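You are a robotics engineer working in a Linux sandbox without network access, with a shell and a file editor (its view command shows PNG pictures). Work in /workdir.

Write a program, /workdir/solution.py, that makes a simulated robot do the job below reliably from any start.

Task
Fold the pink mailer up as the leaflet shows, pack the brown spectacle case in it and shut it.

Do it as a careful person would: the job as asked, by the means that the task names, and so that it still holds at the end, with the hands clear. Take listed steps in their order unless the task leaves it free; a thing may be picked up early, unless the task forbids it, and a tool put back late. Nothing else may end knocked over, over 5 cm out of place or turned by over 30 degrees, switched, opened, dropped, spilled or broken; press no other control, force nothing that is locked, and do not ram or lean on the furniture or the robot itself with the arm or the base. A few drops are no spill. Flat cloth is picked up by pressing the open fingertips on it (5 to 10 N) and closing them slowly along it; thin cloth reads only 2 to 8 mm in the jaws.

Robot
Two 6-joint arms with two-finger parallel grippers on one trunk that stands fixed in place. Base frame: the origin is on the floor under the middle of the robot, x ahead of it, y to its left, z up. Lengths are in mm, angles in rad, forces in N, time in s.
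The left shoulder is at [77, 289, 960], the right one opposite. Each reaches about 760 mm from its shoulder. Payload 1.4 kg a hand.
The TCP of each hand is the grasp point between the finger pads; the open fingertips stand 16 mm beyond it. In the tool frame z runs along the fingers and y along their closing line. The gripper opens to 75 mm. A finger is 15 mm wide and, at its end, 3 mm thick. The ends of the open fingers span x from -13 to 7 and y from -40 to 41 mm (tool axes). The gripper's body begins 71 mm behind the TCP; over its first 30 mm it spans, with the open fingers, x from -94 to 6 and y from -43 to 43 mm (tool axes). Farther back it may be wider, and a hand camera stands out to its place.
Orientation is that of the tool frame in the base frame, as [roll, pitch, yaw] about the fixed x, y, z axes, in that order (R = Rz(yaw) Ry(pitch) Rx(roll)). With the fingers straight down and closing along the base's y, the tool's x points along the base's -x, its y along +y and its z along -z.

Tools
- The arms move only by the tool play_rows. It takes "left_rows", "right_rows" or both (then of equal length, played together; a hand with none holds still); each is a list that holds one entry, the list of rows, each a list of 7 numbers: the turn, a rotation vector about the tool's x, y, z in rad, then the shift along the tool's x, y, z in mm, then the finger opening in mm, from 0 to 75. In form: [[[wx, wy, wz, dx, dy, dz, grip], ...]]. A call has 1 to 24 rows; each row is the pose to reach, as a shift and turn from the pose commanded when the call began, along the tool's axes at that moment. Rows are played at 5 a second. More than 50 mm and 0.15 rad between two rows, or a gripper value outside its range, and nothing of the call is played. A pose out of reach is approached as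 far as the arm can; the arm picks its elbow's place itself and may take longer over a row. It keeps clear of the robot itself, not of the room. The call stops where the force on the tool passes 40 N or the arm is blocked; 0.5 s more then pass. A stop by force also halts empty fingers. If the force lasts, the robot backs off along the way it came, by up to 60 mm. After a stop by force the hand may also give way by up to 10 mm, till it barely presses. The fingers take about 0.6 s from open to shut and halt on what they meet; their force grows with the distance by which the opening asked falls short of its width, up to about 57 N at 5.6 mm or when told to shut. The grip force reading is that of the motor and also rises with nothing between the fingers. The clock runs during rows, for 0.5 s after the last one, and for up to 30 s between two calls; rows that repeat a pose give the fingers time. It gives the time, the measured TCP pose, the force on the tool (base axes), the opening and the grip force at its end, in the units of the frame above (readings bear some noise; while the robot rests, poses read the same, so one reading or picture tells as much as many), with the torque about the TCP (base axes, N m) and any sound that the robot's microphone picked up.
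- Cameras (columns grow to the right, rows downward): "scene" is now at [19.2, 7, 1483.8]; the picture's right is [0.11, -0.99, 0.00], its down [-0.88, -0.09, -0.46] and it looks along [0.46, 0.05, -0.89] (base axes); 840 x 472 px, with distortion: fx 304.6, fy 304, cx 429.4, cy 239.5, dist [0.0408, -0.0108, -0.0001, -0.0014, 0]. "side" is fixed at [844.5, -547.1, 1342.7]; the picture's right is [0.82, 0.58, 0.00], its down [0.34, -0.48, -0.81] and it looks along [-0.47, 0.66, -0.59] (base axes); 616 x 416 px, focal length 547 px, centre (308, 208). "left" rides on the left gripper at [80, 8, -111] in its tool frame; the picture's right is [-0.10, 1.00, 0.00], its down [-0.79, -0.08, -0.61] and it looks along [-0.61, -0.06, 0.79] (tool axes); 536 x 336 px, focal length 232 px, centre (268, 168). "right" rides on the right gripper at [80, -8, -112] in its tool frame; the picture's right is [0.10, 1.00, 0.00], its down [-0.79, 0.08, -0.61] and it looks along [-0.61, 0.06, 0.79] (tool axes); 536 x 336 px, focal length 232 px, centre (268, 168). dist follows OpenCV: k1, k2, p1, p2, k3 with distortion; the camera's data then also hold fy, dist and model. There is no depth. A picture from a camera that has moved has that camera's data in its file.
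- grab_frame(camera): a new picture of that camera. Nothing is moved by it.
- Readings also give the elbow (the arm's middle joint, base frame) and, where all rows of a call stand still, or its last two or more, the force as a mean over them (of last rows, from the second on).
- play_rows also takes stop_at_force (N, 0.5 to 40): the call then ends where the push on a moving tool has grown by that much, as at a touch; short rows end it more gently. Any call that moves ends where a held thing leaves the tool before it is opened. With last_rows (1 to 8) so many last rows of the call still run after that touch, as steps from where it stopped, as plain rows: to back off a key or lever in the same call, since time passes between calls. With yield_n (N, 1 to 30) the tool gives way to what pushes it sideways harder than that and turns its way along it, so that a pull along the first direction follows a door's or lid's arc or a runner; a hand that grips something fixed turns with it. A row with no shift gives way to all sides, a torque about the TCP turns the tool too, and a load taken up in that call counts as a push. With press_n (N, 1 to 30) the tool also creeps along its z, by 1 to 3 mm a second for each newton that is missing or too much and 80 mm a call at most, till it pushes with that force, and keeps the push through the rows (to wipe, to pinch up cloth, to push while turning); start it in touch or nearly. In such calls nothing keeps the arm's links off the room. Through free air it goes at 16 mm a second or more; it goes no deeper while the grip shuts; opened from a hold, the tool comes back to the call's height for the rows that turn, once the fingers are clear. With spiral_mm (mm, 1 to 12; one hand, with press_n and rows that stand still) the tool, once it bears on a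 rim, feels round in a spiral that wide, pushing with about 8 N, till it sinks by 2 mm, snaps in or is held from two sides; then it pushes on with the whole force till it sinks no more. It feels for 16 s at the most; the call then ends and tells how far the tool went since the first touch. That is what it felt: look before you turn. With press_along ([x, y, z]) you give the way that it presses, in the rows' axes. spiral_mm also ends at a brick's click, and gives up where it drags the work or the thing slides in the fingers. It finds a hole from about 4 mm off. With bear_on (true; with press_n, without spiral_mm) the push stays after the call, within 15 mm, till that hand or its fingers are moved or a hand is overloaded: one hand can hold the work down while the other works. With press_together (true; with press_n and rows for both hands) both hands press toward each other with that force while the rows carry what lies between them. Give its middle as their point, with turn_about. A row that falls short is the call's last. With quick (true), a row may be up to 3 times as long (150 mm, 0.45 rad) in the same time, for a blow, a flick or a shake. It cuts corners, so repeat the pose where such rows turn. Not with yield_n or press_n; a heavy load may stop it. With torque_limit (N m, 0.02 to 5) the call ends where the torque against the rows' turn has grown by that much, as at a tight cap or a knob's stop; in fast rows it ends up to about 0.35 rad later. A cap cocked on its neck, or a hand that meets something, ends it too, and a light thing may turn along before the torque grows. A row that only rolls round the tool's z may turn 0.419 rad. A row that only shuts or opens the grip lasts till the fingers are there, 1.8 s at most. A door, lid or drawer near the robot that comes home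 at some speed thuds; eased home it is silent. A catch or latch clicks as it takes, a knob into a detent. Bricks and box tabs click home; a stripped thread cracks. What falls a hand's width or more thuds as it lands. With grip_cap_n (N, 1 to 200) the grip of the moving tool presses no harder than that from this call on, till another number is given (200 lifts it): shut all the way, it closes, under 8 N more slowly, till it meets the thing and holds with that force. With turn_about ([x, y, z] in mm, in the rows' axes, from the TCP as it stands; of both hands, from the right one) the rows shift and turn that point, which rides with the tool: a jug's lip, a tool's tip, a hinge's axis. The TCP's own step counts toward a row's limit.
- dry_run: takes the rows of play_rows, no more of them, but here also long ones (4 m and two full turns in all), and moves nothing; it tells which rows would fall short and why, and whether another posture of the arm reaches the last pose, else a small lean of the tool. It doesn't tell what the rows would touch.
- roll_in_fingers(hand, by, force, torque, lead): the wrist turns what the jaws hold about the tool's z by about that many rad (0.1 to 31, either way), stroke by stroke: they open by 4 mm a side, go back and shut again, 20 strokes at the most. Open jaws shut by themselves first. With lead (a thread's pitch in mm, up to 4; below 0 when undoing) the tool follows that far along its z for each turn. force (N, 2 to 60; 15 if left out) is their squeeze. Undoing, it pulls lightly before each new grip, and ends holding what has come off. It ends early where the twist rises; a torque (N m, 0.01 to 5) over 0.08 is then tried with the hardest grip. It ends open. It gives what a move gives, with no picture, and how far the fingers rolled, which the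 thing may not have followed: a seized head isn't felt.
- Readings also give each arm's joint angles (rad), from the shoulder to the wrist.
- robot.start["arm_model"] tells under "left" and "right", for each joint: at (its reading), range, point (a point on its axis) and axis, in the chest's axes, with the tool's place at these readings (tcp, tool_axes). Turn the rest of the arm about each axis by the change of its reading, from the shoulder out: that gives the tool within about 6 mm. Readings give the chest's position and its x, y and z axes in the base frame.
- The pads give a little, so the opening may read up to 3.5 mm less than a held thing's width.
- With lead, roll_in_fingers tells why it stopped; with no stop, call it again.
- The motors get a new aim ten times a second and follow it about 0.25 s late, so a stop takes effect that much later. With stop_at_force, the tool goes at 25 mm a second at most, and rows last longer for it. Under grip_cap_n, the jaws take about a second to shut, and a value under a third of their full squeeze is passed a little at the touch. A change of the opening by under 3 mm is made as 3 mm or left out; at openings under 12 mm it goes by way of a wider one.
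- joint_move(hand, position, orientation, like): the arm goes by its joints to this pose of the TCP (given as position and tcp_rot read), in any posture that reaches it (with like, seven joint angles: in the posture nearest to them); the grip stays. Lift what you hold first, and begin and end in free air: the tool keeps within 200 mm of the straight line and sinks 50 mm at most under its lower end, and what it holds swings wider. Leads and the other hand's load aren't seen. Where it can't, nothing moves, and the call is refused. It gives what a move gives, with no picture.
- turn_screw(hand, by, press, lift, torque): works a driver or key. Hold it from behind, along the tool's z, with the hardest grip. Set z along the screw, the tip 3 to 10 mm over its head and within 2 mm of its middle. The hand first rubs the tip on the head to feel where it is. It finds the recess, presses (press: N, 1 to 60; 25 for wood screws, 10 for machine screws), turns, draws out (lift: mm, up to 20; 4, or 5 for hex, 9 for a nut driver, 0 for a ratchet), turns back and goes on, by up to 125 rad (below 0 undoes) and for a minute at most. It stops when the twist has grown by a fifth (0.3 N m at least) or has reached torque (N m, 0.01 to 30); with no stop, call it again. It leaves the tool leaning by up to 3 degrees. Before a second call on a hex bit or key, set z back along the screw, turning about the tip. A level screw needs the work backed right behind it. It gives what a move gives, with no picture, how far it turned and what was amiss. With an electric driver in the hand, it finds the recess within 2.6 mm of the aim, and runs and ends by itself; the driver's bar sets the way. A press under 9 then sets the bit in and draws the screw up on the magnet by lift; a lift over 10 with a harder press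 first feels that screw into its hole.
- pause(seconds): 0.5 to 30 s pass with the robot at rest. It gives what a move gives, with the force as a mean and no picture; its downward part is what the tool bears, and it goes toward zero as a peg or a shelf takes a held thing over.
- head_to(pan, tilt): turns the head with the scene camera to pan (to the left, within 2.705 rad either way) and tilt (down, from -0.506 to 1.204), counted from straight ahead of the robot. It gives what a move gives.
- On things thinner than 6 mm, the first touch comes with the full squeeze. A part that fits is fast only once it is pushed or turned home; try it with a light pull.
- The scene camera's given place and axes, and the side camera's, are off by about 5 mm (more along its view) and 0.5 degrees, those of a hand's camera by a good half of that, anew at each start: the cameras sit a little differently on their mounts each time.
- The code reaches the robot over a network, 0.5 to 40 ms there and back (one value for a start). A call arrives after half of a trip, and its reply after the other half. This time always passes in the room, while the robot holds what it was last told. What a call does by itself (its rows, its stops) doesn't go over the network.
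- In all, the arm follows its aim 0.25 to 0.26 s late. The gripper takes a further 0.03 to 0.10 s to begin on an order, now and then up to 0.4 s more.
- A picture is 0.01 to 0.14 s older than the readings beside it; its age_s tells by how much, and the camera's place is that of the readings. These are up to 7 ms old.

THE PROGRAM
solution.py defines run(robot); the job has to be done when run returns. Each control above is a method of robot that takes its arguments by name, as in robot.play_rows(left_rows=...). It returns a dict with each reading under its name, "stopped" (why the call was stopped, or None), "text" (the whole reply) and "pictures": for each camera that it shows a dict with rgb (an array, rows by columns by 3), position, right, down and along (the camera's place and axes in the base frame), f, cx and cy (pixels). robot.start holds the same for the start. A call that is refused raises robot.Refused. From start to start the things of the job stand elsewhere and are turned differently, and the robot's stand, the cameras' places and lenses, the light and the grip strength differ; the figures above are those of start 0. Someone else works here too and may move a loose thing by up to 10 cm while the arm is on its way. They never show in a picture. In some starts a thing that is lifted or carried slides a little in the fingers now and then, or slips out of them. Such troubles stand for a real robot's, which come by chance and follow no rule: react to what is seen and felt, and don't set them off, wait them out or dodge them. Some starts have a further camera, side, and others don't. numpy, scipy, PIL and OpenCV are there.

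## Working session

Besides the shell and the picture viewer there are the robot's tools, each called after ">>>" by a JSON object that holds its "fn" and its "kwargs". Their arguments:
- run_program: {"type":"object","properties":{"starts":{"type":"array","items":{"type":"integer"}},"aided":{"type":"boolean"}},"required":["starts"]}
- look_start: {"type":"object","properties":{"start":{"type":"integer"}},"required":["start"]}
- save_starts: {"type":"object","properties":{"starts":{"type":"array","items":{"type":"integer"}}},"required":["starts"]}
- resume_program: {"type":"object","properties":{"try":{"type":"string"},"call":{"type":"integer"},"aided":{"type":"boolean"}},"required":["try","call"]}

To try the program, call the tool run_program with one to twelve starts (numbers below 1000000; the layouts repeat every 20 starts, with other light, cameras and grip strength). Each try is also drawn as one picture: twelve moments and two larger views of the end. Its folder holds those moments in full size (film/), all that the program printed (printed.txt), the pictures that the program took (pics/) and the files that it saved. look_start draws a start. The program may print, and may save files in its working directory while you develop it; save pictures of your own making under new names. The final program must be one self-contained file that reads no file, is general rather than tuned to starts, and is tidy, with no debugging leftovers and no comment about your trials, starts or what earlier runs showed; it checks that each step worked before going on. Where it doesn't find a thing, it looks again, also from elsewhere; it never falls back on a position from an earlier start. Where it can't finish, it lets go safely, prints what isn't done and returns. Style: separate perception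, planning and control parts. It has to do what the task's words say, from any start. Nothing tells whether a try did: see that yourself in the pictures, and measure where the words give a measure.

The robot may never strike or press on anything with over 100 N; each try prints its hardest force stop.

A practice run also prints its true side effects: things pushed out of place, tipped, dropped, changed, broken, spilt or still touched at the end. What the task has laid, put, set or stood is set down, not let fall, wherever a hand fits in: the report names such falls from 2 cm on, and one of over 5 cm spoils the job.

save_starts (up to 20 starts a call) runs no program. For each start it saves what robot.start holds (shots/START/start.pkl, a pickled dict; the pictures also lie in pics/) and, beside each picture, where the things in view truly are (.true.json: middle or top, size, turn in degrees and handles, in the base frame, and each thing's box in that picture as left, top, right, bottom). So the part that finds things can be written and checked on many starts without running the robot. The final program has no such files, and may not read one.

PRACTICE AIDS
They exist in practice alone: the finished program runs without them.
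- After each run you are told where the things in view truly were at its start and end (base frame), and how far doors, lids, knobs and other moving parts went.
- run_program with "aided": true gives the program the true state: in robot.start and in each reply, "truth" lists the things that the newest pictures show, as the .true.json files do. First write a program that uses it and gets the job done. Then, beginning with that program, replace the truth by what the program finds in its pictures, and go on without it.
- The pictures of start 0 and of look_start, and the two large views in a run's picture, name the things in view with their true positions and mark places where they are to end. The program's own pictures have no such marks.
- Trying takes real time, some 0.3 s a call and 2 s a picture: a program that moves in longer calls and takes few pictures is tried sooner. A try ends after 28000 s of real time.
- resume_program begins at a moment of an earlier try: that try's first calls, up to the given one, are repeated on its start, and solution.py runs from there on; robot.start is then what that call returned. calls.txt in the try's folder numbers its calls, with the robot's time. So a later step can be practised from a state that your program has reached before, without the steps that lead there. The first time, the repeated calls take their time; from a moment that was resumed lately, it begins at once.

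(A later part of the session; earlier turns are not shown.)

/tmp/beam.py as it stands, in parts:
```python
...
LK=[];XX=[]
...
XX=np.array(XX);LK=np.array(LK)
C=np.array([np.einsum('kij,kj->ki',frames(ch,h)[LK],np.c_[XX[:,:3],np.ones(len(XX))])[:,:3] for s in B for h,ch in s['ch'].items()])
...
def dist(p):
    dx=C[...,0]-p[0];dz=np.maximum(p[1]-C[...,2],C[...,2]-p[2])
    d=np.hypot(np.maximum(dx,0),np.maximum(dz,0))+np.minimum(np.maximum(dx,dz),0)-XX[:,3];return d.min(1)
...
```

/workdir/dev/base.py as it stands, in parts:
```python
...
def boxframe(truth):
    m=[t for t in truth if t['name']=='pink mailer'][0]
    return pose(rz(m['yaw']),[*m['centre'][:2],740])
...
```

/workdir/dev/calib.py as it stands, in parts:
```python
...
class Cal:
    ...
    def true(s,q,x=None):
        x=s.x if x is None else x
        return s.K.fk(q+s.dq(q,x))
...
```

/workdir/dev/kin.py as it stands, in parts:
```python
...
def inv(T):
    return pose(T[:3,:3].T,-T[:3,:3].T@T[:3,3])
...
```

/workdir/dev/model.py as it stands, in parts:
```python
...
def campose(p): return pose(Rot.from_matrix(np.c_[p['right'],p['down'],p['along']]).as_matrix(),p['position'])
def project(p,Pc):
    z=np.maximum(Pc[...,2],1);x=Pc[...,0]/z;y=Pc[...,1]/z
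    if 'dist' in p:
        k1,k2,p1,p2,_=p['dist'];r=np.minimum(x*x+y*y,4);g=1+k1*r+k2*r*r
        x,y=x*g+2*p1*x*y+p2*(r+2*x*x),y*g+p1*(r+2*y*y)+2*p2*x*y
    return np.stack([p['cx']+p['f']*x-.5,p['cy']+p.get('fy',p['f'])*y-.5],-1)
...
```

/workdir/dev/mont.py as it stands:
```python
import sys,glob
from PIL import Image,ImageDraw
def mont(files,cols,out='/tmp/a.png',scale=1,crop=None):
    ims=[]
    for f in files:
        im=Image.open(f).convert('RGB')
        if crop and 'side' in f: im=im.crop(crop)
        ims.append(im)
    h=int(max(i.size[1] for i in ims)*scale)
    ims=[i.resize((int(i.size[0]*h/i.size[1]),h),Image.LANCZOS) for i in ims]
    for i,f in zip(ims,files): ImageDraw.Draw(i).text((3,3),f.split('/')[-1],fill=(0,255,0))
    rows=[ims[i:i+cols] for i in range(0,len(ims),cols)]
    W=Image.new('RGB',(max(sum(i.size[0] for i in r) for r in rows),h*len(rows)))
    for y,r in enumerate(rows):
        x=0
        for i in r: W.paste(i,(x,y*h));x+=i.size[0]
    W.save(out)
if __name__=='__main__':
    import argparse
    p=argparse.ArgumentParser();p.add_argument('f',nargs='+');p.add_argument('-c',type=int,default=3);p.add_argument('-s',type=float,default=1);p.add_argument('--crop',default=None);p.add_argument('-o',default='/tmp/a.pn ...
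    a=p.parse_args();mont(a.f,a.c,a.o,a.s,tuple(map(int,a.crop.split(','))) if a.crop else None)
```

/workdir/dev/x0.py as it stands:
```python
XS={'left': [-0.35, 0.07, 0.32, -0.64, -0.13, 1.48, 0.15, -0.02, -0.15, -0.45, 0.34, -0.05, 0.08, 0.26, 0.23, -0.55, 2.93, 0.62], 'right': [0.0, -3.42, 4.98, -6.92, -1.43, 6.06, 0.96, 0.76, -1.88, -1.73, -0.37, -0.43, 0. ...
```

```bash
cd /workdir/dev; cat >> /tmp/beam.py <<'E'
def dist2(p): return dist(p[:3])-p[3]
for p0 in([150,800,855,20],[120,780,850,50]):
    r=least_squares(dist2,p0,loss='cauchy',f_scale=8);print(r.x.round(),np.percentile(r.fun,[1,5,25,50,75,95,99]).round())
p=r.x;dx=C[...,0]-p[0];dz=np.maximum(p[1]-C[...,2],C[...,2]-p[2])
i=(np.hypot(np.maximum(dx,0),np.maximum(dz,0))-XX[:,3]).argmin(1)
import collections
print(collections.Counter((LK[k],)+tuple((XX[k,:3]/30).round().astype(int)*30) for k in i).most_common(12))
N=C[np.arange(len(C)),i]
for y0 in range(-300,300,100):
    m=(N[:,1]>y0)&(N[:,1]<y0+100);print(y0,m.sum(),np.median(r.fun[m]).round() if m.any() else '')
E
python3 /tmp/beam.py | sed 's/np.int64//g'
```

```text
2379 878
499 [190. 840. 845.] [-26. -18.  -8.  -4.   1.  11.  22.]
499 [190. 840. 845.] [-26. -18.  -8.  -4.   1.  11.  22.]
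[173. 195. 225. 263. 292. 320. 354.]
[258. 818. 854. -25.] [-16.  -8.  -2.   0.   2.   4.   9.]
[309. 768. 904. -75.] [-16.  -8.  -2.   0.   2.   4.   9.]
[(((0), (-30), (0), (-120)), 115), (((0), (-30), (0), (-60)), 104), (((1), (30), (30), (-30)), 75), (((1), (-30), (30), (-30)), 44), (((0), (30), (0), (-120)), 38), (((0), (-60), (-30), (-180)), 25), (((0), (-30), (30), (-120)), 21), (((0), (-60), (-30), (-210)), 18), (((1), (0), (30), (-30)), 13), (((0), (0), (0), (-150)), 13), (((0), (-30), (0), (-150)), 8), (((2), (-60), (0), (30)), 7)]
-300 16 -1.0
-200 81 0.0
-100 148 0.0
0 142 0.0
100 95 -1.0
200 17 -1.0
```

```bash
cd /workdir/dev; sed -i '/^def dist2/,$d' /tmp/beam.py; cat >> /tmp/beam.py <<'E'
for z0 in(700,780,810):
  for p0 in([150,855],[120,900]):
    r=least_squares(lambda p:dist([p[0],z0,p[1]]),p0,loss='cauchy',f_scale=8);print(z0,r.x.round(),np.percentile(r.fun,[1,5,25,50,75,95,99]).round())
import cv2
im=np.full((700,700,3),255,'u1')
for c in C:
    for p,x in zip(c[::3],XX[::3]): cv2.circle(im,(int(p[0]*1.5),int((1150-p[2])*1.5)),int(x[3]*1.5),(200,200,200),-1)
for t in range(0,460,50): cv2.line(im,(int(t*1.5),0),(int(t*1.5),700),(255,0,0));cv2.line(im,(0,int(t*1.5)),(700,int(t*1.5)),(255,0,0))
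cv2.imwrite('/tmp/a.png',im)
E
python3 /tmp/beam.py | sed 's/np.int64//g'
```

```text
2379 878
499 [190. 840. 845.] [-26. -18.  -8.  -4.   1.  11.  22.]
499 [190. 840. 845.] [-26. -18.  -8.  -4.   1.  11.  22.]
[173. 195. 225. 263. 292. 320. 354.]
700 [183. 838.] [-33. -24.  -9.  -1.   6.  20.  31.]
700 [183. 839.] [-34. -24.  -9.  -1.   6.  20.  31.]
780 [183. 838.] [-33. -24.  -9.  -1.   6.  20.  31.]
780 [183. 838.] [-33. -24.  -9.  -1.   6.  20.  31.]
810 [189. 828.] [-27. -16.  -8.  -2.   6.  21.  34.]
810 [189. 828.] [-27. -16.  -8.  -2.   6.  21.  34.]
```

View /tmp/a.png

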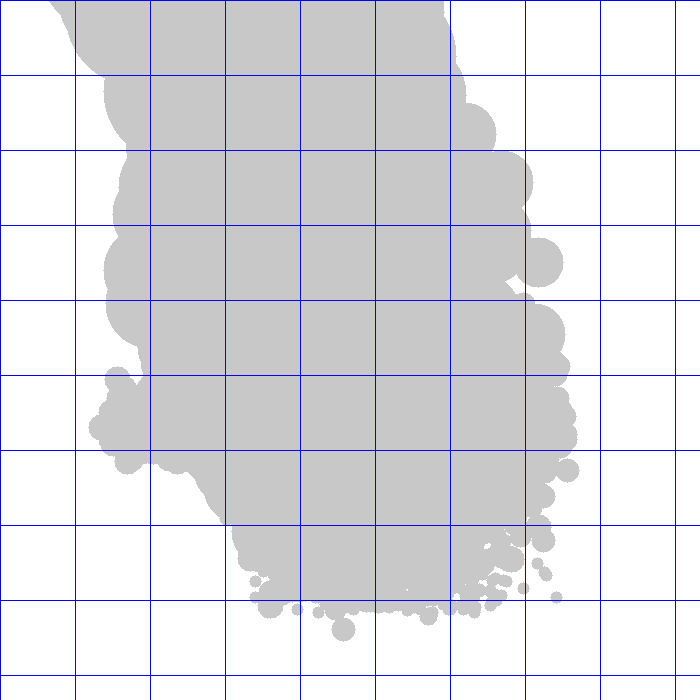

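```bash
cd /workdir/dev; python3 mont.py ../runs/015_start0/pics/010_left.png ../runs/015_start0/pics/019_left.png ../runs/015_start0/pics/000_left.png ../runs/015_start0/pics/000_right.png -c 2 -s 1.5; cat e3.py cal0.py; sed -n 1,40p cal.py
```

```text
def run(robot):
    b=Bot2(robot);b.setup(XS,pose(rz(-80),[401,27,740]))
    Rr=ori([-.3,0,-1],[-1,0,0])
    Rl=ori([.35,0,-1],[-1,0,0]);pt=(-3,37.5,16)
    b.mv2({'right':at(Rr,[30,0,60]),'left':at(Rl,[-225,0,60],pt)},{'right':0})
    b.rep('right','above',cams=['side'])
    for z in(20,10,0,-10,-15):
        b.mv('right',at(Rr,[30,0,z]),step=10);b.rep('right',f'z{z}')
    for z in(20,10,5,0,-5):
        b.mv('left',at(Rl,[-220,0,z],pt),step=10);b.rep('left',f'z{z}',pt)
    for x in(-210,-205,-200,-195,-190):
        b.mv('left',at(Rl,[x,0,-3],pt),step=5);b.rep('left',f'x{x}',pt,['side','left'])
    for a in(3,6,10,15,20,30,40,50,60):
        r=95;b.mv('left',at(Rl,[-98-r*np.cos(np.radians(a)),0,r*np.sin(np.radians(a))],pt),step=5);b.rep('left',f'a{a}',pt,['side','left'])
    b.mv('left',at(Rl,[-230,0,80],pt),step=10);b.rep('left',f'off',pt,['side','left'])
    b.save()
for f in('kin','base','model','calib'): exec(open(f'/workdir/dev/{f}.py').read())
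D=pickle.load(open('../runs/003_start0/log.pkl','rb'));out=pickle.load(open('/tmp/fit.pkl','rb'))
F=pose(rz(-80),[401,27,740]);xs={}
for h in('left','right'):
  c=Cal(D['start'],h);K=c.K;O=[]
  for l,C,*_ in out:
    if l['cam']!=h: continue
    q=np.array(l['r'][h+'_joint angles'])[K.J];T=rd(l['r'],h);q,_=K.ik(T,q)
    O.append((q,inv(T)@campose(l['pic']),F@C))
  print(c.fit(O));xs[h]=c.x.round(2).tolist()
open('x0.py','w').write(f'XS={xs}\n');print(xs)
for f in('kin','base','model'): exec(open(f'/workdir/dev/{f}.py').read())
from scipy.optimize import least_squares
D=pickle.load(open('../runs/003_start0/log.pkl','rb'));out=pickle.load(open('/tmp/fit.pkl','rb'))
F=pose(rz(-80),[401,27,740])
def err(A,B): return np.r_[A[:3,3]-B[:3,3],Rot.from_matrix(A[:3,:3]@B[:3,:3].T).as_rotvec(degrees=True)]
def delta(x): return pose(rotv(np.radians(x[:3])),x[3:])
def grav(K,q):
    T,P,A=K.chain(q)
    com=[(P[1]+P[2])/2,(P[2]+P[3])/2,(P[3]+P[4])/2,P[5],tf(T,np.array([-44,0,-90.]))];m=[1.4,1.0,.45,.4,.7]
    return np.array([sum(m[k]*A[j]@np.cross(com[k]-P[j],[0,0,-9.81e-3]) for k in range(max(j-1,0),5)) for j in range(6)])
for h in('left','right'):
  K=Kin(D['start'],h)
  O=[]
  for l,C,*_ in out:
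    if l['cam']!=h: continue
    q=np.array(l['r'][h+'_joint angles'])[K.J];T=rd(l['r'],h);q,_=K.ik(T,q)
    O.append((q,inv(T)@campose(l['pic']),F@C,grav(K,q)))
  X=O[0][1]
  for name,pri in dict(off=[4]*6+[.3]*3+[3]*3+[1e-3]*4+[1e-3]*6+[.3,.3,.3,.5,.5,.5]+[1e-3]*6,flex=[4]*6+[.3]*3+[3]*3+[1]*4+[1e-3]*6+[.3,.3,.3,.5,.5,.5]+[1e-3]*6,bl=[4]*6+[.3]*3+[3]*3+[1]*4+[1]*6+[.3,.3,.3,.5,.5,.5]+[1e-3]*6,gain=[4]*6+[.3]*3+[3]*3+[1]*4+[1e-3]*6+[.3,.3,.3,.5,.5,.5]+[1]*6).items():
    def res(x):
        r=[]
        for q,_,C,g in O:
            dq=x[:6]+np.r_[0,x[12:16],0]*g+x[16:22]*np.tanh(g/.05)+x[28:34]*(q-K.at)
            r.append(err(K.fk(q+np.radians(dq))@X@delta(x[6:12]),F@delta(x[22:28])@inv(F)@C)*[1,1,1,4,4,4])
        return np.r_[np.ravel(r),x/pri]
    r=least_squares(res,np.zeros(34));e=r.fun[:-34].reshape(-1,6)
    print(h,name,e.std(0).round(2),r.x.round(1))
  print(np.array([o[3] for o in O]).round(1)[:5])
```

View /tmp/a.png

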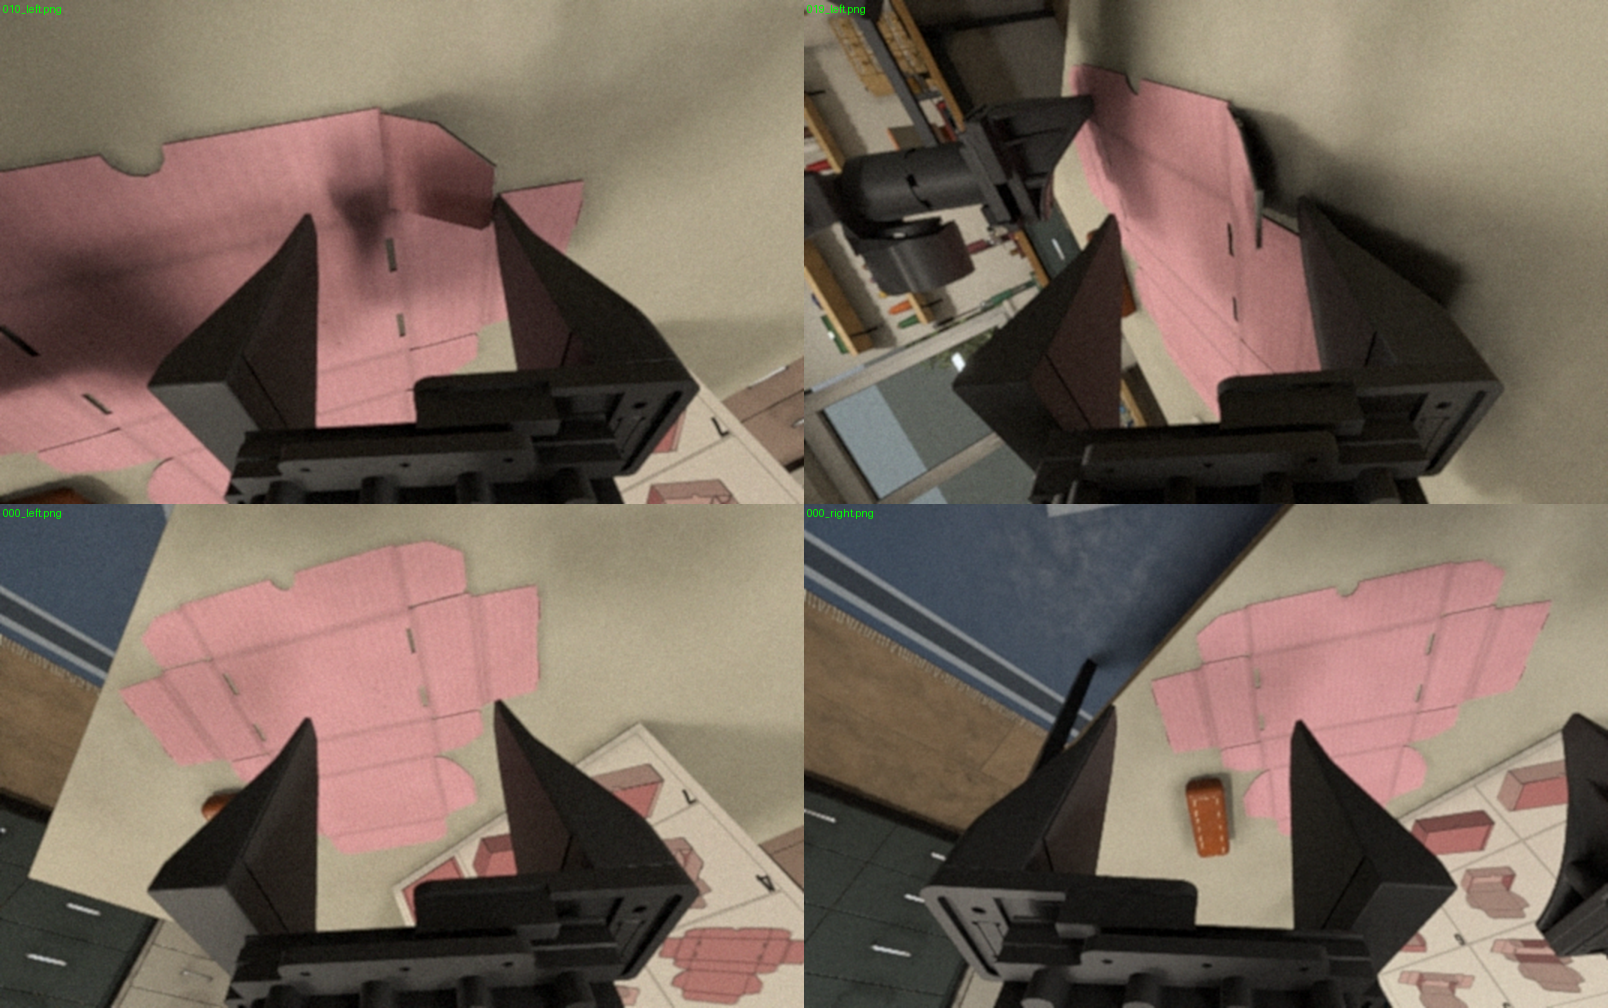

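```bash
cd /workdir/dev; cat > /tmp/col.py <<'E'
import os;os.chdir('/workdir/dev')
for f in('kin','base','model'): exec(open(f'{f}.py').read())
import json,glob
for s in range(20):
    st=pickle.load(open(f'../shots/{s}/start.pkl','rb'))
    th={t['name']:t for f in glob.glob(f'../shots/{s}/pics/*.true.json') for t in json.load(open(f))['things']}
    F=boxframe([th['pink mailer']]);o=f'{s:2d} ch{st["chest position"]} '
    for c in('scene','left','right'):
        p=st['pictures'][c];a=cv2.blur(p['rgb'].astype('f4'),(3,3))+4;L=np.log(a);f=np.stack([L[...,0]-L[...,1],L[...,2]-L[...,1],a[...,1]],-1)
        def med(P):
            uv=project(p,tf(inv(campose(p))@F,P)).round().astype(int);ok=(uv>=0).all(1)&(uv<[a.shape[1],a.shape[0]]).all(1);v=f[uv[ok,1],uv[ok,0]];v=v[v[:,2]>70]
            return np.median(v,0) if len(v)>5 else np.zeros(3)
        r=np.random.default_rng(0);P=np.c_[r.uniform(-80,80,300),r.uniform(-90,200,300),np.zeros(300)]
        Q=np.c_[r.choice([-1,1],300)*r.uniform(170,240,300),r.uniform(90,200,300),np.zeros(300)]
        t=med(Q);d=med(P)-t
        o+=f'| {c[0]} t {t[0]:5.2f} {t[1]:5.2f} {t[2]:3.0f} d {d[0]:5.2f} {d[1]:5.2f} f{p["f"]:.0f} {p["rgb"].shape[1]}'
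    print(o)
print({k:v for k,v in st['pictures']['left'].items() if k!='rgb'})
E
python3 /tmp/col.py; ls -la --time-style=full-iso ../runs | tail -8
```

```text
 0 ch[0.1, -0.2, 960.0] | s t  0.08 -0.18 125 d  0.26  0.15 f305 840| l t  0.06 -0.17 169 d  0.26  0.15 f232 536| r t  0.07 -0.15 156 d  0.24  0.15 f232 536
 1 ch[-0.1, -0.0, 959.8] | s t  0.08 -0.15 110 d  0.23  0.16 f394 840| l t  0.09 -0.18 156 d  0.25  0.15 f232 536| r t  0.11 -0.21 158 d  0.24  0.16 f232 536
 2 ch[-0.1, 0.0, 959.9] | s t  0.03 -0.13 190 d  0.25  0.15 f281 840| l t  0.04 -0.15 194 d  0.25  0.15 f232 536| r t  0.01 -0.12 199 d -0.01  0.12 f232 536
 3 ch[0.1, -0.1, 960.1] | s t -0.00 -0.13 188 d  0.25  0.15 f295 840| l t  0.01 -0.13 208 d  0.25  0.14 f232 536| r t  0.05 -0.17 191 d  0.25  0.15 f232 536
 4 ch[0.1, -0.0, 959.9] | s t  0.09 -0.16 185 d  0.25  0.14 f304 840| l t  0.06 -0.11 189 d  0.25  0.14 f232 536| r t  0.07 -0.13 170 d -0.07  0.13 f232 536
 5 ch[-0.0, -0.0, 960.2] | s t  0.05 -0.16 183 d  0.21  0.16 f385 840| l t  0.05 -0.16 211 d  0.21  0.16 f232 536| r t  0.01 -0.15 222 d -0.01  0.15 f232 536
 6 ch[-0.0, -0.0, 960.1] | s t  0.03 -0.14 209 d  0.17  0.14 f373 840| l t  0.06 -0.16 210 d  0.17  0.14 f232 536| r t  0.41 -0.39 135 d -0.41  0.39 f232 536
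 7 ch[-0.2, -0.2, 959.9] | s t  0.05 -0.13 181 d  0.25  0.15 f286 840| l t  0.04 -0.13 172 d  0.26  0.15 f232 536| r t  0.07 -0.12 135 d  0.26  0.15 f232 536
 8 ch[0.0, 0.0, 960.0] | s t  0.07 -0.13 186 d  0.22  0.15 f318 840| l t  0.09 -0.14 200 d  0.23  0.14 f232 536| r t  0.00  0.00   0 d  0.27  0.01 f232 536
 9 ch[-0.1, 0.1, 959.9] | s t  0.03 -0.11 189 d  0.26  0.15 f334 840| l t  0.04 -0.13 190 d  0.26  0.14 f232 536| r t  0.00  0.00   0 d  0.00  0.00 f232 536
10 ch[-0.1, 0.1, 960.0] | s t  0.06 -0.15 158 d  0.26  0.15 f348 840| l t  0.11 -0.21 178 d  0.25  0.15 f232 536| r t  0.07 -0.17 164 d  0.26  0.15 f232 536
11 ch[-0.0, 0.1, 960.1] | s t  0.05 -0.13 176 d  0.26  0.14 f312 840| l t  0.08 -0.13 187 d  0.25  0.14 f232 536| r t  0.00  0.00   0 d  0.32 -0.00 f232 536
12 ch[-0.0, 0.0, 960.0] | s t  0.03 -0.09 135 d  0.26  0.15 f350 840| l t  0.03 -0.06 149 d  0.26  0.15 f232 536| r t  0.04 -0.07 181 d  0.23  0.15 f232 536
13 ch[0.1, -0.1, 959.8] | s t  0.06 -0.10 216 d  0.17  0.15 f305 840| l t  0.02 -0.08 189 d  0.22  0.16 f232 536| r t  0.04 -0.08 186 d -0.04  0.08 f232 536
14 ch[-0.0, -0.0, 960.0] | s t  0.06 -0.14 198 d  0.24  0.15 f283 840| l t  0.06 -0.15 181 d  0.25  0.15 f232 536| r t  0.03 -0.13 205 d -0.03  0.13 f232 536
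15 ch[-0.1, -0.0, 959.9] | s t  0.04 -0.17 191 d  0.24  0.14 f281 840| l t  0.04 -0.14 174 d  0.25  0.14 f232 536| r t  0.11 -0.19 159 d  0.24  0.14 f232 536
16 ch[-0.1, -0.0, 959.9] | s t  0.06 -0.12 164 d  0.26  0.15 f316 840| l t  0.05 -0.12 138 d  0.25  0.14 f232 536| r t  0.00  0.00   0 d  0.00  0.00 f232 536
17 ch[0.2, -0.1, 960.0] | s t  0.02 -0.07 185 d  0.26  0.15 f320 840| l t  0.00 -0.06 169 d  0.26  0.15 f232 536| r t  0.13 -0.13 179 d  0.26  0.15 f232 536
18 ch[0.1, -0.2, 960.2] | s t  0.08 -0.20 173 d  0.23  0.15 f333 840| l t  0.04 -0.15 208 d  0.25  0.15 f232 536| r t  0.05 -0.18 187 d  0.25  0.15 f232 536
19 ch[0.1, 0.0, 959.9] | s t  0.10 -0.19 175 d  0.27  0.15 f329 840| l t  0.07 -0.17 188 d  0.26  0.15 f232 536| r t  0.11 -0.20 194 d  0.26  0.15 f232 536
{'position': array([ 211.6,  168.8, 1116.7]), 'right': array([0.0977, 0.9952, 0.0062]), 'down': array([ 0.7852, -0.0809,  0.614 ]), 'along': array([ 0.6115, -0.0552, -0.7893]), 'f': 232.2, 'cx': 268.0, 'cy': 168.0, 'age_s': 0.053}
drwxr-xr-x  4 agent agent 4096 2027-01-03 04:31:56.847734833 +0000 012_start0
drwxr-xr-x  4 agent agent 4096 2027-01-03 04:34:41.179741764 +0000 013_start0
drwxr-xr-x  4 agent agent 4096 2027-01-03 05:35:57.647896832 +0000 014_start0
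drwxr-xr-x  4 agent agent 4096 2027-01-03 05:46:12.083922748 +0000 015_start0
drwxr-xr-x  4 agent agent 4096 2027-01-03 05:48:56.667929689 +0000 016_start0
drwxr-xr-x  4 agent agent 4096 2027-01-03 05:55:23.451946003 +0000 017_start0
drwxr-xr-x  4 agent agent 4096 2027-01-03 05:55:24.523946049 +0000 017_start1
drwxr-xr-x  4 agent agent 4096 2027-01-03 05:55:23.363946000 +0000 017_start2
```

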